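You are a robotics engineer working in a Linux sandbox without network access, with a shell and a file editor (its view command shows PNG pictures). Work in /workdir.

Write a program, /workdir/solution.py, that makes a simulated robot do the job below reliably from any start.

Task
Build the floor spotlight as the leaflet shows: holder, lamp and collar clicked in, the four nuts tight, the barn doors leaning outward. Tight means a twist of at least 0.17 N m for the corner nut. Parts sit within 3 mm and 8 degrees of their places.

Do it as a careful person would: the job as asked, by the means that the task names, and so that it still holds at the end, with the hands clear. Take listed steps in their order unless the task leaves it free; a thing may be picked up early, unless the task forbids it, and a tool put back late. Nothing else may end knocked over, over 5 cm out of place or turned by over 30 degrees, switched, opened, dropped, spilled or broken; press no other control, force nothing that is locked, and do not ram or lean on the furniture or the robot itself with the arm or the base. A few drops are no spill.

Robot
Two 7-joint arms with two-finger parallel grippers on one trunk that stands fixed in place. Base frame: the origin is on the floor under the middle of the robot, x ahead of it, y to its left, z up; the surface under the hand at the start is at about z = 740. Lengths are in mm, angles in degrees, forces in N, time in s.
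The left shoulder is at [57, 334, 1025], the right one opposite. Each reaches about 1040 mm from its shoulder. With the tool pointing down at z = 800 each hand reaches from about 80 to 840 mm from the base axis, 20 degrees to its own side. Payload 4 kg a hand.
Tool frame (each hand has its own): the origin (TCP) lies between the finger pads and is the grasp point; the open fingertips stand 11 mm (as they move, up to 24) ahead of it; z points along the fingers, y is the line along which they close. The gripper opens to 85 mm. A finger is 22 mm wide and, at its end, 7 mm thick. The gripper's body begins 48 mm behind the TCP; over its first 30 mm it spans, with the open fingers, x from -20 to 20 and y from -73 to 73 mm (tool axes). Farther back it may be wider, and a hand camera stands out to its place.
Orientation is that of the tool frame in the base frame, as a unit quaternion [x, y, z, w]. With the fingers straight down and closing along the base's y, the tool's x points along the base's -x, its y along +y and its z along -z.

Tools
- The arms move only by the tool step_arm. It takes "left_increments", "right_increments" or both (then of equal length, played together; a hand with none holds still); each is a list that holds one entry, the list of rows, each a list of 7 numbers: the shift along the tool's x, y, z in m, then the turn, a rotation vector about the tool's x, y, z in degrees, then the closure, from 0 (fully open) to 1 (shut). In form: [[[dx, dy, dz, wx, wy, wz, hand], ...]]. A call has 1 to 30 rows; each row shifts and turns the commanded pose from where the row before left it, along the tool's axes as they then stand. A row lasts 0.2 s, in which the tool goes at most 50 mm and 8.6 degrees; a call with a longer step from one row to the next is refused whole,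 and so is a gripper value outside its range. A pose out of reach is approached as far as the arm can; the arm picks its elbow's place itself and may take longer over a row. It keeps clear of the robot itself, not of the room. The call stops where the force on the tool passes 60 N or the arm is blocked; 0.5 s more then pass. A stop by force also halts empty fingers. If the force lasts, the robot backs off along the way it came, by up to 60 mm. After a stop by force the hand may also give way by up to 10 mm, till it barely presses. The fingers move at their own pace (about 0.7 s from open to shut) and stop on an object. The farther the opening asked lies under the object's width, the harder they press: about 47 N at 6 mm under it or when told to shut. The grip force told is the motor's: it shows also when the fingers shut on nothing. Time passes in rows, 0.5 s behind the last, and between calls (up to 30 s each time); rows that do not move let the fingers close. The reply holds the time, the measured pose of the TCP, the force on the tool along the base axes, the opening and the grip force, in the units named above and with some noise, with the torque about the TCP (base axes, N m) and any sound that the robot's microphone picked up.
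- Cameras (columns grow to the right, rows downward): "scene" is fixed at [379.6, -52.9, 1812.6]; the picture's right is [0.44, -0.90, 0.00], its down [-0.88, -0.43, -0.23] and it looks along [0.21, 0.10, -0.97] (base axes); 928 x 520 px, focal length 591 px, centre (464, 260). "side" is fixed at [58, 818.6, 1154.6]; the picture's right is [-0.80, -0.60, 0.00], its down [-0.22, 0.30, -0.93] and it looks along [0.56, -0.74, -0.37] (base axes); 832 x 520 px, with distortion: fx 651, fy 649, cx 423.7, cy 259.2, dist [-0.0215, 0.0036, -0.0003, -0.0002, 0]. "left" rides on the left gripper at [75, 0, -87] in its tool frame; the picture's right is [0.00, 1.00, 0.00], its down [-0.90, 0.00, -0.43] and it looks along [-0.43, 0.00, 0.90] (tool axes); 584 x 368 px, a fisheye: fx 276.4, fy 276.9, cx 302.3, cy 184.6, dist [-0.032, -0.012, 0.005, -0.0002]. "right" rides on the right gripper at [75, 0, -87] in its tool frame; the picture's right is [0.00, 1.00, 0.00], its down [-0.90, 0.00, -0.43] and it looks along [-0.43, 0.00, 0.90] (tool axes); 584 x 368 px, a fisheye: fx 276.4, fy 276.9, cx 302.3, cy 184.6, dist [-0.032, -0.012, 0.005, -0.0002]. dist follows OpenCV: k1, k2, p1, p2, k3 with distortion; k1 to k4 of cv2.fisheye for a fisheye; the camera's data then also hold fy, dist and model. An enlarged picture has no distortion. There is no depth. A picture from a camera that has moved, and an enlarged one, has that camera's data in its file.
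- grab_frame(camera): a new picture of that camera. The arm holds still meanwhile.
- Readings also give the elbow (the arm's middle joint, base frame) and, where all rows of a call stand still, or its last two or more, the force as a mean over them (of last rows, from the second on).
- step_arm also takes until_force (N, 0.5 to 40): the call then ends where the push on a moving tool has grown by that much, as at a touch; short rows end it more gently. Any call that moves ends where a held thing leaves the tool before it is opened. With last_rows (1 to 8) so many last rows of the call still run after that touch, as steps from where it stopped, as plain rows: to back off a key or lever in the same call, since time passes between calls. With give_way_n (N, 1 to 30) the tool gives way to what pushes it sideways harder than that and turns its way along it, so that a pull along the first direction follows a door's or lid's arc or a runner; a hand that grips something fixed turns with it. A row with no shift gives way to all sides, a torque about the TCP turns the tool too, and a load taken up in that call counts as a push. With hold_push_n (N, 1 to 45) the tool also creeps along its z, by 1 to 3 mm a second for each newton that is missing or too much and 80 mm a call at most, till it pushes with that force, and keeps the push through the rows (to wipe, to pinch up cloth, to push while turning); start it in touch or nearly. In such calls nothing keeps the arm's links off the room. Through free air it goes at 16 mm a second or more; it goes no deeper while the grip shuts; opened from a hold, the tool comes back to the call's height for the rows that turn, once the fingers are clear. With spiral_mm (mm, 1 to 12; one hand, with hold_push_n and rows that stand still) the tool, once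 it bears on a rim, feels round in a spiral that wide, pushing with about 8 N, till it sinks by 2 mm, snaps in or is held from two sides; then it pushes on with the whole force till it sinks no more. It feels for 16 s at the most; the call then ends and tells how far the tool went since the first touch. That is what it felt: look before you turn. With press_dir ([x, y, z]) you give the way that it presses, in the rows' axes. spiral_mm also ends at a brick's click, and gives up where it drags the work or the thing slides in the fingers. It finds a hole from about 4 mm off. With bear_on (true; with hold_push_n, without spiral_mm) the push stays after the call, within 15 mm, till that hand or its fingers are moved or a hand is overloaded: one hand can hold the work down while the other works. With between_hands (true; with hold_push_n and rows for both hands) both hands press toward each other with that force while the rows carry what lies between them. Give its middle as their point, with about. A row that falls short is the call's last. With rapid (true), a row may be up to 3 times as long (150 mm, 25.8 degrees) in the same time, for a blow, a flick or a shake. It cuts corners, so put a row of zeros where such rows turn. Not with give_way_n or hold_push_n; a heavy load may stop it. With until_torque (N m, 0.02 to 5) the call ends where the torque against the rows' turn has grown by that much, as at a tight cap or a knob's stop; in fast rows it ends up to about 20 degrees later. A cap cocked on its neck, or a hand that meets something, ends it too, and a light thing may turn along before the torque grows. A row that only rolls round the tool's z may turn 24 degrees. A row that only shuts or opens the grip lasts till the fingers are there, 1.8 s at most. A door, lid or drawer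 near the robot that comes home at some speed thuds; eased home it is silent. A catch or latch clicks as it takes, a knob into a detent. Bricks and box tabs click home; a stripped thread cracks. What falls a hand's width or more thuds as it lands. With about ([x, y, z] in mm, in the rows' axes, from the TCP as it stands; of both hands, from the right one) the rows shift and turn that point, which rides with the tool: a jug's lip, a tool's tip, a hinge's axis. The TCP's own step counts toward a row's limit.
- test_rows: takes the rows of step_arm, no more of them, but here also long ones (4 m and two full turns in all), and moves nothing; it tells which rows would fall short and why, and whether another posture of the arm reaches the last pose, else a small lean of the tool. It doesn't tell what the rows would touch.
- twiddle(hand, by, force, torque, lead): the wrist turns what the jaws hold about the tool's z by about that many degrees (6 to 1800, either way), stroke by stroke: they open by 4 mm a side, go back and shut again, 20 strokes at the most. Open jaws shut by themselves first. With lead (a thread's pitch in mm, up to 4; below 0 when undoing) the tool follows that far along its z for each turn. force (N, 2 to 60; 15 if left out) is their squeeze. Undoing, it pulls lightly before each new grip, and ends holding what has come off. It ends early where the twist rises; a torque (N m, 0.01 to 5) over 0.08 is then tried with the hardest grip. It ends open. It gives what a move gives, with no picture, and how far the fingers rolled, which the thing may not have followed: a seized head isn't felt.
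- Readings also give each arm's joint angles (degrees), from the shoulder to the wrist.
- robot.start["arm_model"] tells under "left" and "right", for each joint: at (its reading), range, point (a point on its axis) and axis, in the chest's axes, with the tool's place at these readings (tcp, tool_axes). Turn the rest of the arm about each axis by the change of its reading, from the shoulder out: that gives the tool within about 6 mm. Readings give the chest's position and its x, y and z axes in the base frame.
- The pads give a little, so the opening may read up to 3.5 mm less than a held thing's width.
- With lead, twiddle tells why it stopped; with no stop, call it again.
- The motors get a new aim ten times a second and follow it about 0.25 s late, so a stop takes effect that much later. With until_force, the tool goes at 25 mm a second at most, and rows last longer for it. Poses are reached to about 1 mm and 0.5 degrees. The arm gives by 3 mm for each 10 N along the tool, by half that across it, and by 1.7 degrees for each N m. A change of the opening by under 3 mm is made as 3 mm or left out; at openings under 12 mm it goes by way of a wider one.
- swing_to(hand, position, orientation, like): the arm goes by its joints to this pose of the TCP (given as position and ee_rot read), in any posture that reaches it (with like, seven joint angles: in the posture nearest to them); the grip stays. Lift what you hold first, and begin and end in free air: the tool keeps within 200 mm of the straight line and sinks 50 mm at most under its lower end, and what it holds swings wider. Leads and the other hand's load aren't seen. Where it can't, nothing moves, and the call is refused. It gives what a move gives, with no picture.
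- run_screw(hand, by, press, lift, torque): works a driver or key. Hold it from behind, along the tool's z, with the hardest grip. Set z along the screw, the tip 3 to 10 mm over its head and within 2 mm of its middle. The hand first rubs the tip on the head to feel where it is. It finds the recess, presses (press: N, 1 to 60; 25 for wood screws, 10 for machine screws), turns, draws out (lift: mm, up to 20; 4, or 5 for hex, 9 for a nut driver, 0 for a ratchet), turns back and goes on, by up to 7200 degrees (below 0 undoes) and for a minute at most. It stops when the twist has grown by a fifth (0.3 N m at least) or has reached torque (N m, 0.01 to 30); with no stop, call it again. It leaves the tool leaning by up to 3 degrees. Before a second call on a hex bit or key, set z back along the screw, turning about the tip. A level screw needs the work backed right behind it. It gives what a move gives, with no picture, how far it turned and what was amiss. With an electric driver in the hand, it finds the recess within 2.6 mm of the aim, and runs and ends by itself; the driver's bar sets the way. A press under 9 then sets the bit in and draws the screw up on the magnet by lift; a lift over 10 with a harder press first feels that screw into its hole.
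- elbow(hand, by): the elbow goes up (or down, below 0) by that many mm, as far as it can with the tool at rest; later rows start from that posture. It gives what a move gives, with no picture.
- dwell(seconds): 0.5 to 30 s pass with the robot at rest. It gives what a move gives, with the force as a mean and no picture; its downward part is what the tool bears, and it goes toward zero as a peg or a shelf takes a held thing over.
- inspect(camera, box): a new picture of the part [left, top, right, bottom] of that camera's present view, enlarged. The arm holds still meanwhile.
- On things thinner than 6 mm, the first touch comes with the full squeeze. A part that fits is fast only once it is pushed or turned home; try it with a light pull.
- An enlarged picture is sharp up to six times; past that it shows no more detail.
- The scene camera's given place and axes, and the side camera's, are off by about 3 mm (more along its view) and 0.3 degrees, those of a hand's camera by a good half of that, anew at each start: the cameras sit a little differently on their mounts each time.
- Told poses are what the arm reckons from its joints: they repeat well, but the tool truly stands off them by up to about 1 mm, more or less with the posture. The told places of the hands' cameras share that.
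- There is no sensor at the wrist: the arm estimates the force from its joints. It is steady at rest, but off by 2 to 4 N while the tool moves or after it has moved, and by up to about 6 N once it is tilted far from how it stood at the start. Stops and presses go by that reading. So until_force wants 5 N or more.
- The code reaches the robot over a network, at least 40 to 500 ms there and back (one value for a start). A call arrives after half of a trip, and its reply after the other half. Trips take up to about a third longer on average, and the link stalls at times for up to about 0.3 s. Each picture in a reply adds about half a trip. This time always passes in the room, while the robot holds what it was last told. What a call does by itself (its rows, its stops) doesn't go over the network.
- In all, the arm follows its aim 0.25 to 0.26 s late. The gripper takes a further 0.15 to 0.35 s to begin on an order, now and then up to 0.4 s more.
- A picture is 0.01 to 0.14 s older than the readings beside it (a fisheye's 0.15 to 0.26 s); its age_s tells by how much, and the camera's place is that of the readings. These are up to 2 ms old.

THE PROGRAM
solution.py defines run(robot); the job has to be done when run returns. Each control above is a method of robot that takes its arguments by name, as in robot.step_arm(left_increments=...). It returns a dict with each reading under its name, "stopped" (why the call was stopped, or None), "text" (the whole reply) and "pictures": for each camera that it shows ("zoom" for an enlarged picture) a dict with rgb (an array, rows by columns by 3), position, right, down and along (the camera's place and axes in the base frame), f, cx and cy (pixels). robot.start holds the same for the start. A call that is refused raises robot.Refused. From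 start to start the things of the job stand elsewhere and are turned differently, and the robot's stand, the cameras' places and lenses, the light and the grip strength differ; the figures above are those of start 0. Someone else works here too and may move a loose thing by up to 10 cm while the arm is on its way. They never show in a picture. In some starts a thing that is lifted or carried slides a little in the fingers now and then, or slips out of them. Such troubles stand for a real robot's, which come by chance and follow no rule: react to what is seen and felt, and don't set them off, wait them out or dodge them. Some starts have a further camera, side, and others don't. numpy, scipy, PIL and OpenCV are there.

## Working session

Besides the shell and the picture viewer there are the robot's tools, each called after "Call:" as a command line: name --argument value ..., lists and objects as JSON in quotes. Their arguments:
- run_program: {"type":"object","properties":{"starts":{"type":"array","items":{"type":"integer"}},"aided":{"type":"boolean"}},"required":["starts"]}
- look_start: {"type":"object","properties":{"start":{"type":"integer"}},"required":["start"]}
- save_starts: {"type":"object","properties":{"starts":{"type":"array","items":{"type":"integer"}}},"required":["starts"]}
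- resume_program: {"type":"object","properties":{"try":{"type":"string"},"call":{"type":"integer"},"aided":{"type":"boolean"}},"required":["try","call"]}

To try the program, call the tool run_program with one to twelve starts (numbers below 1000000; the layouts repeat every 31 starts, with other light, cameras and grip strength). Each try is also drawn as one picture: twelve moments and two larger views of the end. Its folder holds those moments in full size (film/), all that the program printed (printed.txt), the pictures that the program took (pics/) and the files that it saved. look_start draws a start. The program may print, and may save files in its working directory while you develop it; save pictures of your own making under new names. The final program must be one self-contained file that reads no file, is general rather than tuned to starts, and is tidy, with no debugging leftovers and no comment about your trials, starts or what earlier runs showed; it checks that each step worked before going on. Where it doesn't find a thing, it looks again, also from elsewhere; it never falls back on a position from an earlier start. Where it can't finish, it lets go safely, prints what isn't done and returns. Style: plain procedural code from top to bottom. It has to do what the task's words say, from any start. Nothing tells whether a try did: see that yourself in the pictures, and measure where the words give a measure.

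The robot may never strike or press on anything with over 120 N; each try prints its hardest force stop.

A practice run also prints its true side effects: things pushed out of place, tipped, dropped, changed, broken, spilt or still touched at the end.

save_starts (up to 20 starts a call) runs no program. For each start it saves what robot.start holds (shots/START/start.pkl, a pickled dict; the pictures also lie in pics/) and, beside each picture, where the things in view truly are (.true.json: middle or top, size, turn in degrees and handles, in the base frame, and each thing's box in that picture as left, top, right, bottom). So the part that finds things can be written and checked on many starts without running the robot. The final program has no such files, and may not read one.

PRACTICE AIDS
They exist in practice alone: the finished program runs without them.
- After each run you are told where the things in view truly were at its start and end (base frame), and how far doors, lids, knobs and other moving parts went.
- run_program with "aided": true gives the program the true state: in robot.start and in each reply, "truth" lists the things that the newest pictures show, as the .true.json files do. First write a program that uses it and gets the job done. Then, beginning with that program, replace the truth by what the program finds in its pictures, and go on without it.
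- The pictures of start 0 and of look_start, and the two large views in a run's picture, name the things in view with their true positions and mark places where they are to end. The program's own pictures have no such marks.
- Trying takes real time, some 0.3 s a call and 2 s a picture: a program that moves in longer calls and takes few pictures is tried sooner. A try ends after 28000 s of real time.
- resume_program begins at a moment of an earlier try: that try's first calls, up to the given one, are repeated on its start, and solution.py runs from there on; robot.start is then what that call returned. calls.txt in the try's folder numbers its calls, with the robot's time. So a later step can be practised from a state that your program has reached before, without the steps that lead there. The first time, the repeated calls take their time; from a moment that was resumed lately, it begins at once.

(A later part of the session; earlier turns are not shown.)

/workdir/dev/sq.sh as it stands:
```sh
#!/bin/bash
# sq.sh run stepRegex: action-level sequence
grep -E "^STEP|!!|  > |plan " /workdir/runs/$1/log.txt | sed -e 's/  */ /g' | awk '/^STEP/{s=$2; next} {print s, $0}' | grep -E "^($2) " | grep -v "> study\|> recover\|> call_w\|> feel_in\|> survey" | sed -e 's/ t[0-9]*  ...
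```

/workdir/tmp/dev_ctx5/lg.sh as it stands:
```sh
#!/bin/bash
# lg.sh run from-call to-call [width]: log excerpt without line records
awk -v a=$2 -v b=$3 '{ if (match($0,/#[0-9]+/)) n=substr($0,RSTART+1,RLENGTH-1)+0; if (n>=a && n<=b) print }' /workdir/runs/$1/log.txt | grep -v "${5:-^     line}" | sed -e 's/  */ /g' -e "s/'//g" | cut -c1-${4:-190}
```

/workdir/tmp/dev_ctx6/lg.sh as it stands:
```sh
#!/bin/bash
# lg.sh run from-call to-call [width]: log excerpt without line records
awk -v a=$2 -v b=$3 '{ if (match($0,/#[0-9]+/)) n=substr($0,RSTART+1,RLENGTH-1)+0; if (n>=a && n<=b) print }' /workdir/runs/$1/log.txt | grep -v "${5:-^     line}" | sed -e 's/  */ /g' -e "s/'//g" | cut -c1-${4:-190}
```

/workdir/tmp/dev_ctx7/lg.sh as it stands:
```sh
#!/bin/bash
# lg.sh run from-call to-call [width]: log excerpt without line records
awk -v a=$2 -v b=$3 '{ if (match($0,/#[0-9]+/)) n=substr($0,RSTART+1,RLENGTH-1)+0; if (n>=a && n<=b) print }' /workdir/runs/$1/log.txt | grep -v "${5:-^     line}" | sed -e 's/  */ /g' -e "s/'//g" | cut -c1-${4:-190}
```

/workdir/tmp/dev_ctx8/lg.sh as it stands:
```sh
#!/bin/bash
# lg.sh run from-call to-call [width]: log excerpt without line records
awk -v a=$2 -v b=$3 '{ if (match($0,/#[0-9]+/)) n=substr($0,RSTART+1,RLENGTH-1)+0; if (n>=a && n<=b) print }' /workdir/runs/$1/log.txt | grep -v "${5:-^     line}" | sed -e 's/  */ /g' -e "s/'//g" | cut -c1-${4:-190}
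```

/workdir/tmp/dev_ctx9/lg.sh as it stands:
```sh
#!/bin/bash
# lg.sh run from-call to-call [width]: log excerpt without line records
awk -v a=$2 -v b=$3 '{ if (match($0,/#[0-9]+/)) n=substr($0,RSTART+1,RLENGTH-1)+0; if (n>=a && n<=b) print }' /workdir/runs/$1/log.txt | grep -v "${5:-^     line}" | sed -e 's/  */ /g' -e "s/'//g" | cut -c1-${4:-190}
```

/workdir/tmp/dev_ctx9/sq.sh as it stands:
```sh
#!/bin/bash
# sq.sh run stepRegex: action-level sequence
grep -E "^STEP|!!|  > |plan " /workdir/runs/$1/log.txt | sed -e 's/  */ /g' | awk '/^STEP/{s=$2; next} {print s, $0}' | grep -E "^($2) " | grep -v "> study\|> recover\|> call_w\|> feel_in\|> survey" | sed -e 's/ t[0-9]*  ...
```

```bash
cd /workdir && cat dev/harness.py dev/build.sh tmp/x_g.py tmp/x_e.py; dev/sq.sh 036_start136 "8" 3000
```

```text
# ======== development harness
import pickle, time, os, traceback, re
np.set_printoptions(precision=2, suppress=True, linewidth=220)
H = {"calls": 0, "t0": time.time(), "n": 0}
LOG = open("log.txt", "a", buffering=1)
def say(*a): print(*a, file=LOG)
def f3(v): return "[" + " ".join("%.1f" % x for x in np.ravel(v)) + "]"
_call = call
def call(control, **a):
    try: r = _call(control, **a)
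    except state["robot"].Refused as e:
        say("  !! REFUSED", control, e); H["refused"] = H.get("refused", 0) + 1
        if H["refused"] > 2: raise KeyboardInterrupt
        raise
    H["calls"] += 1
    if r.get("truth"): H["truth"] = r["truth"]
    special = {k: v for k, v in a.items() if not k.endswith("increments") and k not in ("box", "press_dir")}
    if control == "step_arm": h = "left" if "left_increments" in a else "right"
    else: h = a.get("hand")
    if control == "test_rows":
        if "every row is in reach" not in r["text"]: say("  !! test_rows", r["text"][:500].replace("\n", " | "))
        return r
    if control == "elbow" and H.get("raising"): say("   elbow", h, r[h + "_joint angles"])
    if control in ("twiddle", "swing_to") or control == "step_arm" and (special or r["stopped"]) or re.search("heard", r["text"]):
        text = " | ".join(l for l in r["text"].split("\n") if l.strip() and not re.match(r"(time|left_|right_|chest|truth|\w+ joints allow)", l))[:600]
        say("   #%d t%.0f" % (H["calls"], r["time"]), control, special, *( (f3(r[h + "_position"]), "F", f3(r[h + "_ft_force"]), "w", r[h + "_grip_width"]) if h else ()), text)
    return r
def overlay(thing, pose, picture, blockers, name):
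    im = np.clip(picture["image"][..., ::-1] / 255, 0, 1) ** 0.7 * 255; im = np.ascontiguousarray(im.astype(np.uint8)); sh = SHAPES[thing["kind"]]
    for u in project(picture, carry(pose, sh["points"][visible_edges(sh, pose, picture, blockers, 500)])): cv2.circle(im, (int(u[0] * 16), int(u[1] * 16)), 10, (0, 0, 255), -1, cv2.LINE_AA, 4)
    return im
_locate = locate
def locate(thing, pictures, reach, play, *a, **k):
    t0 = time.time(); pose, score = _locate(thing, pictures, reach, play, *a, **k); H["n"] += 1
    m = middle_of(SHAPES[thing["kind"]]); name = "o%04d_%03d.jpg" % (H["calls"], H["n"])
    say("   locate", thing["kind"], "%.2f" % score, "at", f3(carry(pose, m)), "moved", f3(carry(pose, m) - centre_of(thing)), f3(turn_vector(pose @ inv(thing["pose"]))), name, "%.1fs" % (time.time() - t0))
    near = [x for x in H.get("truth", []) if thing["kind"].split()[-1] in x["name"] and "centre" in x]
    if near and thing["kind"] != "chassis":
        x = min(near, key=lambda x: norm(x["centre"] - carry(pose, m))); say("        truth off", f3(x["centre"] - carry(pose, m)), "tilt", x.get("tilt"), "mine %.0f" % angle_between(pose[:3, 2], Z), "yaw", x.get("yaw"), "mine %.0f" % heading(pose[:3, 0]))
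    cv2.imwrite(name, np.hstack([overlay(thing, pose, picture, blockers_of(thing), name) for picture in pictures]), [1, 85])
    return pose, score
def describe(way):
    t = way["pose"] @ way["grip"]["frame"] if "pose" in way else np.eye(4)
    return "%s lean%.0f w%.0f gap%.0f gc%.1f" % (way["hand"], angle_between(t[:3, 2], -Z), way["grip"]["width"], way.get("gap", 0), way["grip"].get("cost", 0))
_plan_for = plan_for
def plan_for(*a, **k):
    t0 = time.time(); plan, thing = _plan_for(*a, **k)
    say("  plan %.1f" % plan["cost"], *[key + ":" + describe(plan[key]) for key in ("first", "last", "down") if key in plan], "taken w%.0f" % plan["taken"]["width"] if "taken" in plan else "slide " + f3(plan["slide"]) if "slide" in plan else "", "%.1fs" % (time.time() - t0))
    return plan, thing
_hazard = hazard
def hazard(*a):
    H.setdefault("haz", []).append(_hazard(*a)); return H["haz"][-1]
_travel = travel
def travel(hand, goal, *a, **k):
    H["haz"] = []; t0 = state["readings"]["time"]; _travel(hand, goal, *a, **k); t = tool(hand)
    say("   travel", hand, f3(goal[:3, 3]), "ways", len(H["haz"]), "lack %.0f" % min(H["haz"]), "err", f3(t[:3, 3] - goal[:3, 3]), f3(turn_vector(t @ inv(goal))), "q", reading(hand, "joint angles").round().astype(int), "%.0fs" % (state["readings"]["time"] - t0))
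_raise_elbow = raise_elbow
def raise_elbow(hand):
    H["raising"] = 1; _raise_elbow(hand); H["raising"] = 0
_set_grip = set_grip
def set_grip(hand, width):
    w = _set_grip(hand, width)
    if width == 0: say("   shut", hand, w, "F", f3(reading(hand, "ft_force")))
    return w
_line = line
def line(hand, pose, *a, **k):
    r = _line(hand, pose, *a, **k); t = tool(hand)
    say("     line", hand, "err", f3(t[:3, 3] - pose[:3, 3]), f3(turn_vector(t @ inv(pose)))); return r
def traced(name):
    f = globals()[name]
    def g(*a, **k):
        say("  >", name, "#%d t%.0f real%.0f" % (H["calls"], state.get("readings", {}).get("time", 0), time.time() - H["t0"]))
        try: return f(*a, **k)
        except Trouble as e: say("  !!", name, e); raise
    globals()[name] = g
for name in TRACED:
    if name in globals(): traced(name)
_advance = advance
def advance(step, *a, **k):
    pickle.dump({k: v for k, v in state.items() if k not in ("robot", "grips")}, open("ck%04d.pkl" % H["calls"], "wb"))
    n = [s is step for s in state["steps"]].index(True); say("STEP", n, step["kind"], "#%d" % H["calls"])
    if STOP is not None and n >= STOP or state["troubles"] > globals().get("MOST", 9) or time.time() - H["t0"] > globals().get("LIMIT", 9e9): raise KeyboardInterrupt
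    return _advance(step, *a, **k)
_begin = begin
def begin(robot):
    if RESUME:
        state.update(pickle.load(open(RESUME, "rb")), robot=robot, grips={}); H["calls"] = int(RESUME[-8:-4])
        state["readings"].update(robot.start)
        if "steps" not in state:
            for t in state["things"]:
                if "seat" not in t: t["survey"] = 1
            state.update(clicks=2, troubles=0, steps=[{**step, "clicks": sum(bool(o["push"]) for o in STEPS[:i + 1]) * bool(step["push"]), "done": i < 9} for i, step in enumerate(STEPS)])
        for mine, step in zip(state["steps"], STEPS): mine.update(step)
        state.setdefault("haunts", []); state.setdefault("failed", [])
        if state["hold"]: state["hold"].setdefault("came from", tool(state["hold"]["hand"])[:3, 3])
    else: _begin(robot)
    only = globals().get("ONLY", {}).get(int(os.getcwd().split("start")[-1]))
    if only:
        for i, s in enumerate(state["steps"]):
            s["done"] = s["done"] or i not in only
            if s["push"]: s["clicks"] = state["clicks"] + sum(bool(o["push"]) and not o["done"] for o in state["steps"][:i + 1])
_run = run
def run(robot):
    try: _run(robot)
    except KeyboardInterrupt: pass
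    except Exception: traceback.print_exc(file=LOG); print(traceback.format_exc()[-500:])
    print("calls", H["calls"], "sim %.0f" % state["readings"]["time"], "real %.0f" % (time.time() - H["t0"]), "cpu %.0f" % time.process_time(), "steps", sum(s["done"] for s in state["steps"]))
#!/bin/bash
# usage: build.sh final | build.sh dev [STOP] [RESUME.pkl] [extra.py]
cd /workdir
cat dev/p[1-9]_*.py > solution.py
if [ "$1" = dev ]; then
  echo "STOP=${2:-None}; RESUME='${3:+/workdir/$3}'; TRACED='survey pick_up pass_over set_down put_home refine tighten study make_sure recover slide_clear click_in put_aside find_chassis check_seat seek call_witness feel_in holds_twist'.split()" >> solution.py
  cat dev/harness.py >> solution.py
  [ -n "$4" ] && cat $4 >> solution.py
fi
python3 -c "import ast;ast.parse(open('/workdir/solution.py').read())" && wc -l solution.py
LIMIT=5400
MOST=12
ONLY={i:[8,14,16,17,18,19] for i in (5,9,16,20,23,24,1,4,10,21,3)}; ONLY[22]=[8,14,15,16,17,18,19]; MOST=7; LIMIT=3600
make_sure #444;plan 20.4 r L0 w12 g0 gc0.0 slide [28.0 0.0 0.0];refine #470;plan 17.4 r L0 w12 g0 gc0.0 slide [28.0 0.0 0.0];slide_clear #472;make_sure #480;plan 20.4 r L0 w12 g0 gc0.0 slide [-26.3 9.6 0.0];refine #505;plan 17.4 r L0 w12 g0 gc0.0 slide [-26.3 9.6 0.0];slide_clear #507;make_sure #515;plan 20.4 r L0 w12 g0 gc0.0 slide [-27.6 -4.9 0.0];refine #539;plan 17.4 r L0 w12 g0 gc0.0 slide [-27.6 -4.9 0.0];slide_clear #541;make_sure #549;plan 20.4 r L0 w12 g0 gc0.0 slide [-21.4 -18.0 0.0];refine #575;plan 17.4 r L0 w12 g0 gc0.0 slide [-21.4 -18.0 0.0];refine #580;plan 17.4 r L0 w12 g0 gc0.0 slide [-21.4 -18.0 0.0];slide_clear #582;make_sure #590;plan 20.4 r L0 w12 g0 gc0.0 slide [24.2 14.0 0.0];refine #614;plan 17.4 r L0 w12 g0 gc0.0 slide [24.2 14.0 0.0];refine #619;plan 17.4 r L0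 w12 g0 gc0.0 slide [24.2 14.0 0.0];slide_clear #621;make_sure #629;plan 20.4 r L0 w12 g0 gc0.0 slide [-9.6 26.3 0.0];refine #656;plan 17.4 r L0 w12 g0 gc0.0 slide [-9.6 -26.3 0.0];slide_clear #658;make_sure #666;plan 20.4 r L0 w12 g0 gc0.0 slide [14.0 24.2 0.0];refine #691;plan 17.4 r L0 w12 g0 gc0.0 slide [14.0 24.2 0.0];refine #696;plan 17.4 r L0 w12 g0 gc0.0 slide [14.0 24.2 0.0];slide_clear #698;make_sure #706;plan 20.4 r L0 w12 g0 gc0.0 slide [4.9 -27.6 0.0];refine #733;plan 17.4 r L0 w12 g0 gc0.0 slide [4.9 -27.6 0.0];slide_clear #735;make_sure #743;plan 20.4 r L0 w12 g0 gc0.0 slide [-14.0 24.2 0.0];refine #768;plan 17.4 r L0 w12 g0 gc0.0 slide [-18.0 21.4 0.0];slide_clear #770;make_sure #778;plan 20.4 r L0 w12 g0 gc0.0 slide [18.0 -21.4 0.0];refine #804;plan 17.4 r L0 w12 g0 gc0.0 slide [18.0 -21.4 0.0];refine #809;plan 17.4 r L0 w12 g0 gc0.0 slide [18.0 -21.4 0.0];slide_clear #811;make_sure #819;plan 20.4 r L0 w12 g0 gc0.0 slide [0.0 28.0 0.0];refine #844;plan 17.4 r L0 w12 g0 gc0.0 slide [0.0 28.0 0.0];slide_clear #846;make_sure #855;plan 22.4 r L0 w12 g0 gc0.0 slide [-26.3 9.6 0.0];refine #880;plan 19.4 r L0 w12 g0 gc0.0 slide [-26.3 9.6 0.0];slide_clear #882;make_sure #890;plan 22.4 r L0 w12 g0 gc0.0 slide [28.0 0.0 0.0];refine #917;plan 19.4 r L0 w12 g0 gc0.0 slide [28.0 0.0 0.0];slide_clear #919;make_sure #927;plan 22.4 r L0 w12 g0 gc0.0 slide [-27.6 -4.9 0.0];refine #952;plan 19.4 r L0 w12 g0 gc0.0 slide [-27.6 -4.9 0.0];refine #957;plan 19.4 r L0 w12 g0 gc0.0 slide [-27.6 -4.9 0.0];slide_clear #959;make_sure #967;plan 22.4 r L0 w12 g0 gc0.0 slide [-21.4 -18.0 0.0];refine #993;plan 19.4 r L0 w12 g0 gc0.0 slide [-21.4 -18.0 0.0];refine #998;plan 19.4 r L0 w12 g0 gc0.0 slide [-21.4 -18.0 0.0];slide_clear #1000;make_sure #1008;plan 22.4 r L0 w12 g0 gc0.0 slide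 [-9.6 -26.3 0.0];refine #1032;plan 19.4 r L0 w12 g0 gc0.0 slide [-9.6 -26.3 0.0];refine #1037;plan 19.4 r L0 w12 g0 gc0.0 slide [-9.6 -26.3 0.0];slide_clear #1039;make_sure #1047;plan 22.4 r L0 w12 g0 gc0.0 slide [4.9 -27.6 0.0];refine #1071;plan 19.4 r L0 w12 g0 gc0.0 slide [4.9 -27.6 0.0];slide_clear #1073;make_sure #1081;plan 22.4 r L0 w12 g0 gc0.0 slide [24.2 14.0 0.0];refine #1106;plan 19.4 r
```

```bash
cd /workdir && dev/lg.sh 036_start136 440 510 220 | head -60; cat tmp/st2.py; ls runs/036_start136 | grep -v -E '^(o0|o1|ck)' | head
```

```text
 > check_seat #440 t681 real921
 locate chassis 0.73 at [618.6 107.7 805.7] moved [-0.8 0.1 0.1] [-0.0 0.1 0.1] o0442_099.jpg 0.1s
 locate chassis 0.72 at [619.5 107.5 806.1] moved [0.9 -0.2 0.4] [-0.0 -0.0 -0.2] o0444_100.jpg 0.1s
 locate plain panel 0.80 at [661.5 94.9 813.0] moved [-0.3 0.1 0.3] [0.4 0.2 0.0] o0444_101.jpg 0.0s
 truth off [0.5 -0.9 1.0] tilt 0 mine 1 yaw -106.0 mine 73
 locate plain panel 0.81 at [661.3 94.3 813.1] moved [-1.4 0.4 -0.7] [0.4 0.3 0.2] o0444_102.jpg 0.0s
 truth off [0.7 -0.3 0.9] tilt 0 mine 1 yaw -106.0 mine 73
STEP 7 plain panel #444
STEP 8 mount #444
 > make_sure #444 t684 real925
 > study #444 t684 real925
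 elbow right [-49.3, 18.5, 27.5, 103.0, -9.7, 60.8, 10.4]
 travel right [197.0 -706.0 960.0] ways 1 lack 0 err [-0.5 -0.3 -0.9] [-0.0 -0.0 -0.0] q [-49 18 28 103 -10 61 10] 8s
 travel left [623.3 -36.9 922.0] ways 1 lack 0 err [0.5 -0.0 0.7] [-0.3 0.4 0.1] q [ 27 51 3 53 -19 71 18] 4s
 travel left [540.9 -29.6 899.2] ways 1 lack 0 err [0.2 0.6 0.7] [0.0 0.1 -0.2] q [ 46 31 13 107 -38 11 36] 3s
 elbow left [57.3, 51.5, 24.6, 53.8, -4.2, 68.9, -6.2]
 travel left [571.2 -106.6 922.0] ways 1 lack 0 err [0.5 0.1 0.1] [0.1 -0.1 0.2] q [57 52 25 54 -4 69 -6] 4s
STEP 8 mount #462
 plan 20.4 first:right lean0 w12 gap0 gc0.0 slide [28.0 0.0 0.0] 0.7s
 elbow left [-39.7, 20.2, 40.9, 103.2, -14.8, 62.1, 15.7]
 travel left [197.0 706.0 960.0] ways 1 lack 0 err [-0.9 0.3 0.2] [0.0 -0.0 0.2] q [-40 20 41 103 -15 62 16] 13s
 travel right [622.1 -87.3 880.0] ways 1 lack 0 err [-0.4 0.7 0.7] [-0.0 -0.0 -0.2] q [ 28 49 9 62 -8 70 -49] 6s
 > refine #470 t730 real962
 locate mount 0.77 at [622.2 -88.0 749.7] moved [0.1 0.8 0.9] [-0.0 0.6 0.2] o0472_103.jpg 0.1s
 truth off [-0.2 0.0 5.3] tilt 0 mine 180 yaw -88.0 mine -88
STEP 8 mount #472
 plan 17.4 first:right lean0 w12 gap0 gc0.0 slide [28.0 0.0 0.0] 0.7s
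 > slide_clear #472 t732 real965
 travel right [622.2 -86.5 814.0] ways 1 lack 0 err [0.9 -0.2 0.6] [0.2 -0.0 0.1] q [ 24 53 2 66 -2 61 -22] 2s
 #476 t739 step_arm {until_force: 8} [621.5 -86.5 788.5] F [-0.1 -0.5 -1.2] w 11.7 
 #477 t740 step_arm {until_force: 5} [621.6 -86.4 773.3] F [0.2 1.5 0.2] w 11.7 
 #478 t744 step_arm {hold_push_n: 9.0, until_force: 18} [648.8 -84.9 764.2] F [-5.7 0.1 9.5] w 11.2 
STEP 8 mount #480
 > make_sure #480 t747 real976
 > study #480 t747 real976
 travel right [197.0 -706.0 960.0] ways 1 lack 0 err [0.3 -0.6 -0.1] [-0.1 -0.2 -0.5] q [-52 18 24 103 -9 60 9] 7s
 travel left [649.2 -33.3 922.0] ways 1 lack 0 err [0.6 1.0 0.0] [0.2 0.1 -0.2] q [ 20 55 -14 45 -4 73 10] 8s
 travel left [566.7 -28.3 899.2] ways 1 lack 0 err [0.3 0.2 0.7] [-0.2 -0.1 -0.1] q [ 34 33 -2 103 3 10 -2] 3s
 travel left [599.0 -104.5 922.0] ways 1 lack 0 err [-0.1 0.4 -0.9] [0.1 0.0 -0.3] q [ 50 54 11 47 7 72 -11] 2s
STEP 8 mount #498
 plan 20.4 first:right lean0 w12 gap0 gc0.0 slide [-26.3 9.6 0.0] 0.6s
 travel left [197.0 706.0 960.0] ways 1 lack 0 err [0.8 -0.5 -0.3] [-0.1 -0.1 0.0] q [-44 19 35 103 -12 62 13] 10s
 travel right [643.8 -87.1 880.2] ways 1 lack 0 err [-0.5 0.2 -1.9] [-0.1 0.4 -0.2] q [ 15 54 -18 54 15 74 60] 6s
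 > refine #505 t792 real1009
 locate mount 0.82 at [642.3 -87.0 749.5] moved [-0.0 0.2 0.6] [1.0 0.0 0.2] o0507_104.jpg 0.1s
 truth off [-0.3 1.0 5.5] tilt 0 mine 179 yaw -89.0 mine -179
STEP 8 mount #507
 plan 17.4 first:right lean0 w12 gap0 gc0.0 slide [-26.3 9.6 0.0] 0.6s
 > slide_clear #507 t793 real1012
 travel right [643.8 -87.0 813.9] ways 1 lack 0 err [0.2 0.4 0.2] [0.0 -0.0 -0.2] q [ 15 58 -17 59 16 66 58] 2s
# replay a study: st2.py 035/72:406 ...
import sys; args=sys.argv[1:]
exec(open('/workdir/tmp/ck.py').read()); import json
sys.path.insert(0,'/workdir/tmp'); import sv
_rating=rating; seen={}
def rating(kind,pose,score,view,paint):
    r=_rating(kind,pose,score,view,paint); seen.setdefault(kind,[]).append((r,score,pose)); return r
_fm=find_missing
def find_missing(p,s,v,t,f,usual,least):
    seen.clear(); _fm(p,s,v,t,f,usual,least)
    for k,l in seen.items():
        l.sort(key=lambda x:-x[0]); print('   ',usual,least,k,*['%.2f/%.2f@%d,%d,%d t%d'%(r,s,*carry(q,middle_of(SHAPES[k])),angle_between(q[:3,2],Z)) for r,s,q in l[:2]])
ims=[]
for a in args:
    r,n=a.split(':'); run=r.replace('/','_start'); n=int(n); step=load(run,n)
    if 'lost at' in state: point,half=state.pop('lost at'),150
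    else:
        thing=next(t for t in loose(step['kind']) if t.get('unsure')); forget(thing); point,half=np.append(centre_of(thing)[:2],TABLE+10),100
    cs=[c for c in (int(l.split()[0]) for l in open(f'/workdir/runs/{run}/calls.txt') if 'inspect' in l) if c>n][:2]
    hand=vantage(point,1.8*half)[1]; pictures=[as_picture(sv.pic(run,c),state['correction'][hand]) for c in cs]; views=[]; state['readings'][hand+'_grip_width']=85
    for p in pictures:
        views.append(plan_view([p],point[:2]-half,point[:2]+half,1.0)); t=p['pose']@inv(state['correction'][hand])@inv(state['lenses'][hand]['mount'])
        views[-1]['image'][silhouette(hand_solid(hand)[0],t,views[-1])]=0
    known=len(state['things']); t0=time.time(); print(a,missing()); read_close_up(pictures,views)
    print('  ->',[(t['kind'],centre_of(t).round(1),round(angle_between(t['pose'][:3,2],Z))) for t in state['things'][known:]],'%.0fs'%(time.time()-t0))
    for p in pictures:
        im=np.ascontiguousarray((np.clip(p['image'][...,::-1]/255,0,1)**.7*255).astype(np.uint8))
        for t in state['things'][known:]:
            sh=SHAPES[t['kind']]
            for u in project(p,carry(t['pose'],sh['points'][visible_edges(sh,t['pose'],p)])): cv2.circle(im,(int(u[0]),int(u[1])),1,(0,0,255),-1)
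        ims.append(cv2.resize(im,(420,420)))
ims+= [ims[0]*0]*(-len(ims)%4 if len(ims)>2 else 0)
cv2.imwrite('/workdir/tmp/m.png',np.vstack([np.hstack(ims[i:i+4]) for i in range(0,len(ims),4)]))
calls.txt
film
film.png
log.txt
pics
printed.txt
solution.py
```

```bash
cd /workdir && cat dev/p4_find.py; sed -n 1,157p dev/p3_parts.py
```

```text
# ---------------------------------------------------------------- searching a picture for a shape

def plan_view(pictures, low, high, grain):
    """The pictures of one camera, laid together as if it looked straight down on that part of the table."""
    eye, (width, height) = pictures[0]["pose"][:3, 3], (np.subtract(high, low) / grain).astype(int)
    image = np.zeros((height, width, 3), np.float32)
    onto_table = np.array([[grain, 0, low[0]], [0, -grain, high[1]], [0, 0, TABLE], [0, 0, 1]])
    for picture in pictures:
        lens = np.array([[picture["f"], 0, picture["centre"][0]], [0, picture["f"], picture["centre"][1]], [0, 0, 1]])
        blurred = cv2.GaussianBlur(picture["image"], (0, 0), 0.3 * grain * picture["f"] / (eye[2] - TABLE))
        cv2.warpPerspective(blurred, lens @ inv(picture["pose"])[:3] @ onto_table, (width, height), image,
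                            cv2.WARP_INVERSE_MAP | cv2.INTER_LINEAR, cv2.BORDER_TRANSPARENT)
    return {"image": image, "pose": shift(*eye) @ turn_x(180), "f": (eye[2] - TABLE) / grain, "grain": grain,
            "centre": np.array([eye[0] - low[0], high[1] - eye[1]]) / grain}


def at_height(view, pixel, height):
    ray = view["pose"][:3, :3] @ np.append((pixel - view["centre"]) / view["f"], 1)
    return view["pose"][:3, 3] + ray * (height - view["pose"][2, 3]) / ray[2]


def tints_of(view):
    """Brightness, red over blue and red over green, as logarithms and measured against the table around."""
    image, stride = view["image"] + 4, int(15 / view["grain"])
    small = image[stride // 2::stride, stride // 2::stride].copy()
    small = small[tuple(ndimage.distance_transform_edt(small.max(2) < 5, return_distances=False, return_indices=True))]
    table = cv2.blur(ndimage.percentile_filter(small, 75, size=(23, 23, 1)), (5, 5))
    red, green, blue = np.moveaxis(np.log(image / cv2.resize(table, image.shape[1::-1])), 2, 0)
    return (red + green + blue) / 3, red - blue, red - green


def likeness(tints, colour):
    return np.max([np.prod([np.clip(1 - np.maximum(low - tint, tint - high) / soft, 0, 1)
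                            for tint, (low, high), soft in zip(tints, ranges, (0.15, 0.06, 0.05))], 0) for ranges in colour], 0)


def edge_layers(image):
    """How much of an edge there is at each pixel, for each of eight directions."""
    logs = np.log(image + 25)
    dx, dy = cv2.Sobel(logs, -1, 1, 0, scale=1 / 8), cv2.Sobel(logs, -1, 0, 1, scale=1 / 8)
    doubled = np.dstack([(dx * dx - dy * dy).sum(2), 2 * (dx * dy).sum(2)])
    power = norm(doubled)
    return [np.clip(doubled @ np.float32((np.cos(angle), np.sin(angle))) / (power + 1e-9), 0, 1) ** 2 * power / (power + 0.05 ** 2)
            for angle in np.arange(8) * np.pi / 4]


def stacked(layers, paint, spread):
    layers = np.array([cv2.blur(cv2.dilate(layer, np.ones((spread, spread))), (3, 3)) for layer in layers])
    return np.vstack([*(layers - 0.6 * layers.mean(0)) * 1.2, paint])


def visible_paint(shape, pose, view):
    return shape["paint"][~hidden(carry(inv(pose), view["pose"][:3, 3]), shape["paint"], shape)]


def scores_at(shape, pose, view, stack, offsets, aspects):
    """How well the view shows the shape at the pose, shifted across the view by each of the offsets (pixels).
    aspects remembers which points show from which side."""
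    seen = inv(view["pose"]) @ pose
    side = tuple(np.round(unit(seen[:3, 3] @ seen[:3, :3]) * 7))
    if side not in aspects:
        chosen, paint = visible_edges(shape, pose, view, most=130), visible_paint(shape, pose, view)
        edges = shape["points"][chosen]
        aspects[side] = len(edges), np.vstack([edges + shape["tangents"][chosen], edges, paint, shape["anchor"]])
    count, points = aspects[side]
    if count < 8 or len(points) < 2 * count + 2:
        return np.zeros(len(offsets))
    local = np.float32(carry(seen, points))
    pixels = local[:, :2] / local[:, 2:] * np.float32(view["f"]) + np.float32(view["centre"])
    along, pixels, scale = pixels[:count] - pixels[count:2 * count], pixels[count:], local[-1, 2] / local[count:, 2]
    size = cv2.contourArea(cv2.convexHull(pixels)) ** 0.25
    pixels[:count, 1] += np.round(np.arctan2(along[:, 0], -along[:, 1]) * 8 / np.pi) % 8 * len(view["image"])
    pixels[count:, 1] += 8 * len(view["image"])
    columns, rows = (offsets[:, (axis, 2)] @ np.array([scale, pixels[:, axis]]) for axis in (0, 1))
    weights = np.float32(np.repeat((0.65 / count, 0.35 / (len(pixels) - count)), (count, len(pixels) - count)))
    return (cv2.remap(stack, columns, rows, cv2.INTER_NEAREST) @ weights - 0.3) * size


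def slack_of(kind):
    return float(np.clip(radius_of(SHAPES[kind]) / 16, 1.5, 5))


def search(kind, lies, view, layers, paint, region):
    """Poses, the likeliest first, at which the view may show the thing with its anchor in the region."""
    shape, stride = SHAPES[kind], round(slack_of(kind) / view["grain"])
    stack, found = stacked(layers, paint, stride | 1), []
    count, labels = cv2.connectedComponents(np.uint8(region[::stride, ::stride]))
    for label in range(1, count):
        spots = np.argwhere(labels == label)[:, ::-1] * stride
        cells = (spots - spots.min(0)) // min(250 / view["grain"], 170 * stride) @ (1, 100)
        for cell in np.unique(cells):
            here, aspects = spots[cells == cell], {}
            middle = here.mean(0)
            offsets = np.float32(np.c_[here - middle, np.ones(len(here))])
            for lie in lies:
                anchor = carry(lie, shape["anchor"])
                scores = scores_at(shape, shift(*at_height(view, middle, anchor[2]) - anchor) @ lie, view, stack, offsets, aspects)
                found += [(scores[index], here[index], anchor, lie) for index in np.argsort(-scores)[:1 + 150 // len(lies)]]
    return [shift(*at_height(view, best, anchor[2]) - anchor) @ lie
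            for score, best, anchor, lie in sorted(found, key=lambda item: -item[0])[:600] if score > 0]


def resting(kind, frame, lift=0.0):
    return shift(z=TABLE + lift - carry(frame, SHAPES[kind]["points"])[:, 2].min()) @ frame


def laid_flat(kind, pose):
    """The pose, set exactly on the table if the thing is seen to lie flat on it."""
    middle = shift(*middle_of(SHAPES[kind]))
    for lie in KINDS[kind]["lies"]:
        flat = pose @ middle @ turn_onto(lie[2, :3], pose[2, :3]) @ inv(middle)
        if angle_between(lie[2, :3], pose[2, :3]) < 3 and -4 < (flat - resting(kind, flat))[2, 3] < 2:
            return resting(kind, flat)
    return pose


def usual_lies(kind):
    step = np.degrees(1.6 * slack_of(kind) / radius_of(SHAPES[kind]))
    return [resting(kind, turn_z(yaw) @ lie, KINDS[kind]["lift"])
            for lie in KINDS[kind]["lies"] for yaw in np.arange(0, KINDS[kind]["yaws"] + 1e-3, step)]


def any_lies(kind):
    index = np.arange(9 if KINDS[kind]["round"] else 100) + 0.5
    slopes = np.degrees(np.arccos(1 - (1 if "panel" in kind else 2) * index / len(index)))
    return [resting(kind, turn_z(yaw) @ turn_x(slope) @ turn_z(137.5 * spin), 3)
            for spin, slope in zip(index, slopes) for yaw in range(0, 360, 12)]


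def apart(kind, first, second):
    """The farthest that a point of the thing lies from where any of its like would lie at the other pose."""
    points = SHAPES[kind]["points"][::7] * ((0, 0, 1) if KINDS[kind]["round"] else 1)
    return min(norm(carry(first @ same, points) - carry(second, points)).max() for same in symmetries(kind))


def symmetries(kind):
    return [turn_z(360 * index / KINDS[kind]["fold"]) for index in range(KINDS[kind]["fold"])]


def silhouette(shape, pose, view):
    mask = np.zeros(view["image"].shape[:2], np.uint8)
    for triangle in project(view, carry(pose, shape["triangles"])):
        cv2.fillConvexPoly(mask, np.int32(triangle.round()), 1)
    return cv2.dilate(mask, np.ones((3, 3))) > 0


def showing(pictures, kind, pose):
    points = carry(pose, SHAPES[kind]["points"][::9])
    return [picture for picture in pictures
            if (np.abs(project(picture, points) / picture["image"].shape[1::-1] - 0.5) < 0.5).all(1).any()]


def solids(near, reach, without=()):
    """Shape and pose of the known things about a point."""
    return [(SHAPES[thing["kind"]], thing["pose"]) for thing in state["things"]
            if not any(thing is other for other in without)
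            and norm(centre_of(thing) - near) < reach + radius_of(SHAPES[thing["kind"]])]


def centre_of(thing):
    return carry(thing["pose"], middle_of(SHAPES[thing["kind"]]))


def rating(kind, pose, score, view, paint):
    spots = project(view, carry(pose, visible_paint(SHAPES[kind], pose, view)))
    if len(spots) < 3:
        return 0.0
    narrow = min(cv2.minAreaRect(np.float32(spots))[1]) * view["grain"]
    return score * np.sqrt(sample(paint, spots[None]).mean() * (min(1, narrow / 16) if kind == "leaf" else 1))


def distinct(kind, poses, most):
    kept = []
    for pose in poses:
        if len(kept) < most and all(apart(kind, pose, other) > min(5 * slack_of(kind), 12) for other in kept):
            kept.append(pose)
    return kept


def blobs(paint, slack, most):
    """The thickest patches of a colour, somewhat widened."""
    count, labels = cv2.connectedComponents(cv2.dilate(np.uint8(cv2.blur(paint, (3, 3)) > 0.5), np.ones((int(2 * slack) | 1,) * 2)))
    weights = np.bincount(labels.ravel(), cv2.distanceTransform(np.uint8(paint > 0.5), cv2.DIST_L2, 3).ravel() ** 2)[1:]
    return np.isin(labels, np.argsort(-weights)[:most] + 1)


def extent(along, area):
    """How far points, each standing for that area, reach in one direction. What sticks out over a long edge is left out."""
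    strips = np.int32((along - along.min()) / 9)
    chords = np.bincount(strips) * area / 9
    beyond = np.maximum.accumulate(chords[::-1])[::-1]
    edge = chords[:-3][(chords[:-3] > 400) & (beyond[3:] < 0.4 * chords[:-3])].max(initial=0)
    return along[beyond[strips] > 0.4 * edge].max()


def table_of(view, tints):
    """The corners of the bare, bright oblong that lies before the robot."""
    (left, top), (right, bottom) = project(view, [(450, 500, TABLE), (850, -200, TABLE)]).astype(int)
    green = view["image"][..., 1]
    bare = (likeness(tints, BARE) > 0.5) & (green > 0.6 * np.percentile(green[top:bottom, left:right], 70))
    labels = cv2.connectedComponents(cv2.erode(np.uint8(bare), np.ones((3, 3))))[1]
    table = ndimage.binary_fill_holes(labels == np.bincount(labels[top:bottom, left:right].ravel(), minlength=2)[1:].argmax() + 1)
    rim = table & ~ndimage.binary_erosion(table, np.ones((3, 3))) & ndimage.binary_erosion(green > 0, iterations=12)
    inside, rim = (np.argwhere(mask)[:, ::-1] * (1, -1) * view["grain"] + at_height(view, np.zeros(2), TABLE)[:2] for mask in (table, rim))
    yaw = max(np.arange(0, 180, 0.5), key=lambda yaw: np.bincount(np.int32(rim @ turn_z(yaw)[:2, 0] / 6 + 1000)).max())
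    ways = [turn_z(yaw + quarter)[:2, 0] for quarter in (0, 90, 180, 270)]
    sides = [way * extent(inside @ way, view["grain"] ** 2) for way in ways]
    return np.float32(sides + np.roll(sides, 1, 0))


def covered(thing, view, tints):
    """The pixels that a known thing accounts for. Parts may lie on the bare wooden things."""
    mask = silhouette(SHAPES[thing["kind"]], thing["pose"], view)
    if KINDS[thing["kind"]]["colour"] is WOOD:
        mask &= (likeness(tints, WOOD) > 0.3) & (tints[1] < 4.3 * tints[2])
    return mask


def of_kind(kind):
    return [thing for thing in state["things"] if thing["kind"] == kind]


def stocked_rack(pose, view, tints):
    """The rack and the panels in its slots; the two bluest are the plain ones."""
    poses = [pose @ shift(0, slot, 6) for slot in SLOTS]
    top = [(x, y, z) for x in range(-30, 31, 5) for y in (-1, 0, 1) for z in (70, 78)]
    order = np.argsort([sample(tints[2], project(view, carry(panel, top))[None]).mean() for panel in poses])
    return [{"kind": "panel rack", "pose": pose}] + [
        {"kind": "plain panel" if rank < 2 else "louvred panel", "pose": poses[index]} for rank, index in enumerate(order)]


def candidates(kind, poses, pictures, second, usual):
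    """The poses fitted to the pictures, with their scores, less for sinking into the table. A second picture, from elsewhere,
    also tells height and tilt, and which way up the thing is."""
    shape, slack, fitted = SHAPES[kind], slack_of(kind), []
    play = (5, 5, 5 if KINDS[kind]["lift"] else 0.5, 0.5, 0.5, 5) if usual else (5, 5, 8 if second else 2, 8, 8, 8)
    if second and usual and kind not in FLAT:
        poses = poses + [pose @ shift(z=2 * middle_of(shape)[2]) @ turn_y(180) for pose in poses[:4]]
    for pose in poses:
        blockers = solids(pose[:3, 3], radius_of(shape)) if usual or not second else []
        pose, score = fit(shape, pose, showing(pictures, kind, pose), play, blockers, (slack, slack / 2, 0.5))
        if second:
            blockers = solids(pose[:3, 3], radius_of(shape))
            if usual:
                fitted.append(fit(shape, pose, pictures + second, play, blockers, (0.5,)))
            pose = fit(shape, pose, pictures + second, (5, 5, 10, 12, 12, 12), (), (2.5, 1.5, 1))[0]
            pose, score = fit(shape, pose, pictures + second, (2, 2, 2, 4, 4, 4), blockers, (0.7, 0.4))
            score -= 0.03
        fitted.append((pose, score))
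    return [(pose, score - max(0, (resting(kind, pose) - pose)[2, 3] - 2.5) / 15) for pose, score in fitted
            if all(kind != other or norm(pose[:3, 3] - place) > 25 for other, place in state["refuted"])]


def find_missing(pictures, second, view, tints, free, usual, least):
    """Adds what the free part of the view shows of the things not known: as they are apt to lie or have lain, or lying any way."""
    layers = edge_layers(view["image"])
    for thing in state["things"]:
        free = free & ~covered(thing, view, tints)
    for kind, facts in KINDS.items():
        wanted = facts["count"] - len(of_kind("panel rack" if kind == "stocked rack" else kind))
        if wanted <= 0 or least and not facts["loose"] or kind == "chassis" and not usual:
            continue
        paint = likeness(tints, facts["colour"]) * free
        region = blobs(paint, slack_of(kind), 4 * wanted + 6 if usual else wanted + 1)
        poses = search(kind, usual_lies(kind) if usual else any_lies(kind), view, layers, paint, region)
        poses = distinct(kind, poses, (6 + 5 * wanted) * (1 if usual else 3))
        if second and usual:
            poses += [pose for other, pose in state["haunts"][-6:] if other == kind and showing(pictures, kind, pose)]
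        fitted = candidates(kind, poses, pictures, second, usual)
        for _ in range(wanted if fitted else 0):
            ratings = [rating(kind, pose, score, view, paint) for pose, score in fitted]
            if max(ratings) < (least or facts["least"]):
                break
            pose = laid_flat(kind, fitted[np.argmax(ratings)][0])
            new = stocked_rack(pose, view, tints) if kind == "stocked rack" else [{"kind": kind, "pose": pose, "unsure": bool(least)}]
            state["things"] += new
            for thing in new:
                free = free & ~covered(thing, view, tints)
            paint = paint * free


def within(outline, view, margin=0):
    """The pixels that show the inside of an outline on the table, widened by the margin, but not the leaflet's shadow."""
    pixels = np.int32(project(view, np.c_[outline, np.full(len(outline), TABLE)]))
    mask = cv2.fillConvexPoly(np.zeros(view["image"].shape[:2], np.uint8), pixels, 1)
    mask = cv2.dilate(mask, np.ones((int(2 * margin / view["grain"]) | 1,) * 2)) * (view["image"].max(2) > 0)
    for leaflet in of_kind("leaflet"):
        shadow = np.int32(project(view, carry(leaflet["pose"], [(-8, -220, 0), (-8, 220, 0), (900, 320, 0), (900, -320, 0)])))
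        cv2.fillConvexPoly(mask, shadow, 0)
    return mask > 0


def missing():
    return [kind for kind, facts in KINDS.items() if facts["loose"] and len(of_kind(kind)) < facts["count"]]


def read_table(pictures, view):
    """Seeks what is missing in ever less usual places and poses."""
    tints = tints_of(view)
    if "table" not in state:
        state["table"] = table_of(view, tints)
    for margin, usual, least in ((0, True, None), (0, False, 0.5), (50, True, 0.45)):
        if missing() or not least:
            find_missing(pictures, [], view, tints, within(state["table"], view, margin), usual, least)


def read_close_up(pictures, views):
    """Seeks what is missing in several pictures of one place, taking what is clear before what is doubtful."""
    for usual, least in ((True, 0.62), (False, 0.53), (True, 0.4)):
        for picture, view in zip(pictures, views):
            if missing():
                others = [other for other in pictures if other is not picture]
                find_missing([picture], others, view, tints_of(view), within(state["table"], view, 50), usual, least)


# ---------------------------------------------------------------- the things on the table

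FLOOR, POST_TOP, STUD = 33.6, 114.0, 47.5
LEAN = 24.2
BLADE, BLADE_NORMAL = turn_x(-LEAN)[:3, 2], turn_x(-LEAN)[:3, 1]
TIGHT = 0.17


def ring_at(radius, height, sides=24):
    """A thin band that stands for the mouth of a hole."""
    return lathe([(radius, height - 0.01), (radius, height + 0.01)], sides)


def chassis_faces():
    post = prism([(38, 38), (43, 38), (43, 43), (47.1, 43), (47.1, 38), (52, 38), (52, 52), (38, 52), (38, 47.1),
                  (43.02, 47.1), (43.02, 43.02), (38, 43.02)], FLOOR, POST_TOP)
    yoke = box(52.1, 55.9, -13, 13, FLOOR, 66) + box(57, 60.7, -15, 15, 8, 69.7) \
        + moved(shift(z=53.6) @ turn_y(90), lathe([(14.4, 65), (14.4, 77.8)], 16))
    return box(-85, 85, -70, 70, 0, 8) + box(-52, 52, -52, 52, 30, FLOOR) + round_about(post) + STUDS \
        + round_about(yoke, 2) + lathe([(5.1, FLOOR), (5.1, 40.6)], 16)


def rack_faces(half_width, height):
    cheeks = [box(-half_width, half_width, y, y + 6, 6, height) for slot in SLOTS for y in (slot - 8.1, slot + 2.1)]
    return box(-half_width - 0.05, half_width + 0.05, -89, 89, 0, 6) + sum(cheeks, [])


def oblong(x, y0, y1, z):
    return np.array([(-x, y0, z), (x, y0, z), (x, y1, z), (-x, y1, z)], float)


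def collar_faces():
    slot_floor = oblong(15.7, 32.62, 38.1, 10)
    pocket = loft([slot_floor, oblong(18.5, 32.6, 41, 8), oblong(18.5, 32.6, 41, 24.6),
                   oblong(15.7, 32.62, 38.1, 24.6), slot_floor], ends=False)
    return lathe([(29.8, 0), (32.6, 0), (32.6, 24.6), (29.8, 24.6), (29.8, 0)], 4) + round_about(pocket)


def leaf_faces():
    """The origin lies in the bend; the tab points down and the blade leans toward +y."""
    blade = prism([(-17.6, 0), (17.6, 0), (27, 9.2), (34, 44.6), (-34, 44.6), (-27, 9.2)], -1.3, 1.3)
    tab = loft([oblong(14, -0.25, 1.85, -15.7), oblong(15, -1.25, 2.85, -14), oblong(15, -1.25, 2.85, 0.5)])
    return moved(turn_x(90 - LEAN), blade) + tab


SLOTS = (-63, -21, 21, 63)
STUDS = round_about(moved(shift(STUD, STUD), lathe([(2.95, POST_TOP), (2.95, 130.5), (1.85, 132)], 12)))
PANEL = box(-42.3, 42.3, -1.5, 1.5, 0, 79)
FACES = {
    "leaflet": moved(turn_y(28.2), box(0, 4, -208, 208, 0, 316) + box(-0.5, 0, -190, -106, 11, 83)),
    "chassis": chassis_faces(),
    "studs": STUDS,
    "stocked rack": rack_faces(35, 30) + sum((moved(shift(0, slot, 6), PANEL) for slot in SLOTS), []),
    "panel rack": rack_faces(35, 30),
    "leaf rack": rack_faces(25, 20.5),
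    "mount": box(-56, 56, -56, 56, 0, 7.8) + box(-28.8, 28.8, -28.8, 28.8, 7.8, 13.7) + ring_at(24.1, 13.7, 32)
    + round_about(moved(shift(STUD, STUD), ring_at(3.9, 7.8, 12))),
    "collar": collar_faces(),
    "filter": box(-28.8, 28.8, -28.8, 28.8, 0, 4) + box(-10, 10, -27.5, -23.5, 4, 24) + ring_at(22.6, 4, 32),
    "ring": lathe([(22, 0), (24, 0), (25, 1), (25, 3.8), (28, 3.8), (28, 20), (22, 20), (22, 0)]),
    "reflector": lathe([(12.7, 0), (17, 0), (28, 21.5), (28, 30), (25.4, 30), (25.4, 22.5), (12.7, 2), (12.7, 0)]),
    "lens": lathe([(22, 0), (23, 1), (23, 7), (27, 7), (27, 19), (22.4, 19), (22.4, 17)]),
    "block": box(-17, 17, -17, 17, 0, 14) + ring_at(7.4, 14, 16),
    "rest": round_about(box(26, 34, -49, 49, 0, 8), 2) + box(-26, 26, -5, 5, 0, 5),
    "holder": lathe([(5.5, 8), (5.5, 0), (12, 0), (12, 24), (7.1, 24), (7.1, 13)], 24),
    "nut": lathe([(3.2, 0), (6.5, 0), (6.5, 4), (11.2, 4), (11.2, 14), (3.2, 14), (3.2, 0)], 24),
    "lamp": lathe([(5.5, 0), (6.5, 1), (6.5, 16), (7.5, 16), (7.5, 38), (1.8, 43)], 24),
    "louvred panel": PANEL,
    "plain panel": PANEL,
    "leaf": leaf_faces(),
}

# Ranges of brightness, of red over blue and of red over green, as logarithms measured against the table.
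GLARE = [((0.18, 2), (-0.1, 1), (-0.05, 0.15))]
DARK = [((-3, -0.35), (-0.15, 0.06), (-0.08, 0.06))]
WOOD = [((-1.5, 0.3), (0.3, 1.4), (0.1, 0.4))]
BRASS = [((-1.4, 0.5), (0.25, 3), (0.0, 0.4))] + GLARE
ORANGE = [((-1.5, 0.4), (0.5, 4), (0.38, 1.2))]
YELLOW = [((-0.5, 0.6), (0.25, 2), (-0.05, 0.14))]
TEAL = [((-2.5, 0.3), (-2, -0.25), (-2, -0.2))]
GLASS = [((-0.1, 0.6), (-0.2, -0.06), (-0.1, 0))] + GLARE
CREAM = [((-0.3, 0.6), (0.1, 0.35), (0, 0.1))] + GLARE
STEEL = [((-0.8, -0.25), (-0.1, 0.02), (-0.05, 0.03))] + GLARE
BARE = [((-0.15, 0.15), (-0.04, 0.04), (-0.04, 0.04))]


def kind_of(colour, fold, count=1, lies=(np.eye(4),), yaws=None, lift=0.0, least=0.4, loose=True):
    """fold: how many like sides the thing has about its z, 0 for a round thing; lies: how it is apt to lie."""
    return {"colour": colour, "fold": fold or 1, "round": not fold, "count": count, "lies": lies, "lift": lift,
            "yaws": yaws or (360 / fold if fold else 0), "least": least, "loose": loose}


KINDS = {
    "leaflet": kind_of(ORANGE, 1, lies=(turn_z(-75),), yaws=150, least=0.14, loose=False),
    "chassis": kind_of(DARK, 2, least=0.27),
    "studs": kind_of(STEEL, 4, 0, loose=False),
    "stocked rack": kind_of(WOOD, 2, least=0.27, loose=False),
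    "leaf rack": kind_of(WOOD, 2, least=0.2, loose=False),
    "panel rack": kind_of(WOOD, 2, least=0.2, loose=False),
    "collar": kind_of(DARK, 4, least=0.5),
    "mount": kind_of(DARK, 4, lift=6),
    "filter": kind_of(ORANGE, 1),
    "lens": kind_of(GLASS, 0),
    "ring": kind_of(DARK, 0, least=0.58),
    "reflector": kind_of(STEEL, 0),
    "leaf": kind_of(DARK, 1, 4, (turn_x(90 + LEAN), turn_x(-73)), least=0.7),
    "block": kind_of(WOOD, 4, least=0.5, loose=False),
    "rest": kind_of(WOOD, 2, loose=False),
    "lamp": kind_of(YELLOW, 0, lies=(turn_x(90),), yaws=360, least=0.38),
    "holder": kind_of(CREAM, 0),
    "nut": kind_of(BRASS, 0, 4),
    "louvred panel": kind_of(DARK, 2, 2, (turn_x(90),), 180, least=0.6),
    "plain panel": kind_of(TEAL, 2, 2, (turn_x(90),), 180),
}


# The flat parts, with the way that their faces look.
FLAT = {"louvred panel": Y, "plain panel": Y, "leaf": BLADE_NORMAL}


def painted(kind, shape):
    """Adds the points that bear the thing's telling colour, and the one among them by which it is sought."""
    x, y, z = shape["skin"].T
    paint = shape["skin"][{"chassis": z < 8.1, "lamp": z > 18, "stocked rack": (z < 30) & (np.abs(x) < 36),
                           "filter": np.hypot(x, y) > 24}.get(kind, z < np.inf)][:110]
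    if kind == "leaflet":
        paint = carry(turn_y(28.2), [(-1, side + 8 * np.cos(angle), 46 + 8 * np.sin(angle)) for side in (-148, 158) for angle in range(9)])
    bare = paint if kind in ("leaf", "lamp") else paint[~hidden(Z * 2000, paint, shape)]
    return {**shape, "paint": paint, "anchor": bare[norm(bare - ((78, 62, 8) if kind == "chassis" else bare.mean(0))).argmin()]}


SHAPES = {kind: painted(kind, shape_of(faces)) for kind, faces in FACES.items()}


def step_of(kind, host, seat, entry, yaws=(0,), proud=0.0, push=None, sag=0.0, snug=False):
    """host: the part that guides this one; entry: how far above its seat it first meets the host; proud: how far above
    it the part stays till it is pushed or screwed home; push: the height and the opening of the fingers that click it in;
    sag: how far the part may tilt in its seat; snug: whether its hole has to be felt for in a spiral."""
    return [{"kind": kind, "host": host, "seat": turn_z(yaw) @ seat, "entry": entry, "proud": proud, "push": push, "sag": sag, "snug": snug}
            for yaw in yaws]


# The steps of the leaflet, each with its part's seat on the chassis.
STEPS = step_of("holder", "chassis", shift(z=FLOOR + 0.4), 7, proud=3.2, push=(24, 0), sag=4, snug=True) \
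    + step_of("reflector", "chassis", shift(z=FLOOR), 24) \
    + step_of("lamp", "holder", shift(z=FLOOR + 13.5), 10.5, proud=2.4, push=(43, 0), sag=4) \
    + step_of("ring", "reflector", shift(z=FLOOR + 24.5), 5.5) \
    + step_of("louvred panel", "chassis", shift(0, 45.05, FLOOR), 80.5, (0, 180)) \
    + step_of("plain panel", "chassis", shift(0, 45.05, FLOOR), 80.5, (90, 270)) \
    + step_of("mount", "studs", shift(z=POST_TOP), 18) \
    + step_of("nut", "studs", shift(STUD, STUD, POST_TOP + 7.8), 10.2, (0, 90, 180, 270), proud=6.3) \
    + step_of("lens", "mount", shift(z=POST_TOP + 6.7), 7) \
    + step_of("collar", "mount", shift(z=POST_TOP + 7.8), 6, proud=1, push=(24.6, 74)) \
    + step_of("filter", "collar", shift(z=POST_TOP + 25.7), 7) \
    + step_of("leaf", "collar", shift(0, 34.55, POST_TOP + 33.5), 14.6, (0, 90, 180, 270), sag=7)
```

```bash
cd /workdir && export OMP_NUM_THREADS=1 OPENBLAS_NUM_THREADS=1; sed -i 's/if c>n\]\[:2\]/if c>n][:3]/' tmp/st2.py; cat tmp/ck.py; python3 - <<'E'
import re
s=open('/workdir/tmp/st2.py').read()
s=s.replace("for r,s,q in l[:2]])","for r,s,q in l[:int(os.environ.get('K',2))]])").replace("import sys; args","import sys,os; args")
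open('/workdir/tmp/st2.py','w').write(s)
E
K=12 python3 tmp/st2.py 036/136:444 036/136:480
```

```text
import glob,sys,pickle,time
for f in sorted(glob.glob('/workdir/dev/p[1-9]_*.py')): exec(open(f).read())
np.set_printoptions(precision=1,suppress=True,linewidth=200)
def load(run,n):
    state.update(pickle.load(open('/workdir/runs/%s/ck%04d.pkl'%(run,n),'rb'))); state.setdefault('grips',{}); state.setdefault('failed',[]); state.setdefault('slid',[]); state.setdefault('haunts',[])
    return next(s for s in state['steps'] if not s['done'])
036/136:444 ['mount']
    True 0.62 mount 0.77/0.78@622,-88,748 t179 0.77/0.78@622,-88,748 t179 0.77/0.78@622,-88,748 t179 0.77/0.78@622,-88,748 t179 0.74/0.75@622,-88,748 t179 0.74/0.75@622,-88,748 t179 0.74/0.75@622,-88,748 t179 0.74/0.75@622,-88,748 t179 0.72/0.76@622,-88,754 t0 0.72/0.76@622,-88,754 t0 0.72/0.76@622,-88,754 t0 0.72/0.76@622,-88,754 t0
  -> [('mount', array([622.1, -88.8, 748.8]), 180)] 2s
036/136:480 ['mount']
    True 0.62 mount 0.76/0.78@642,-87,748 t179 0.76/0.78@642,-87,748 t179 0.76/0.79@642,-87,748 t179 0.76/0.78@642,-87,748 t179 0.76/0.78@642,-87,748 t179 0.74/0.76@642,-87,748 t179 0.74/0.76@642,-87,748 t179 0.74/0.76@642,-87,748 t179 0.74/0.76@642,-87,748 t179 0.74/0.76@642,-87,748 t179 0.72/0.76@642,-87,754 t0 0.72/0.76@642,-87,754 t0
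  -> [('mount', array([642.3, -87.1, 748.9]), 180)] 2s
```

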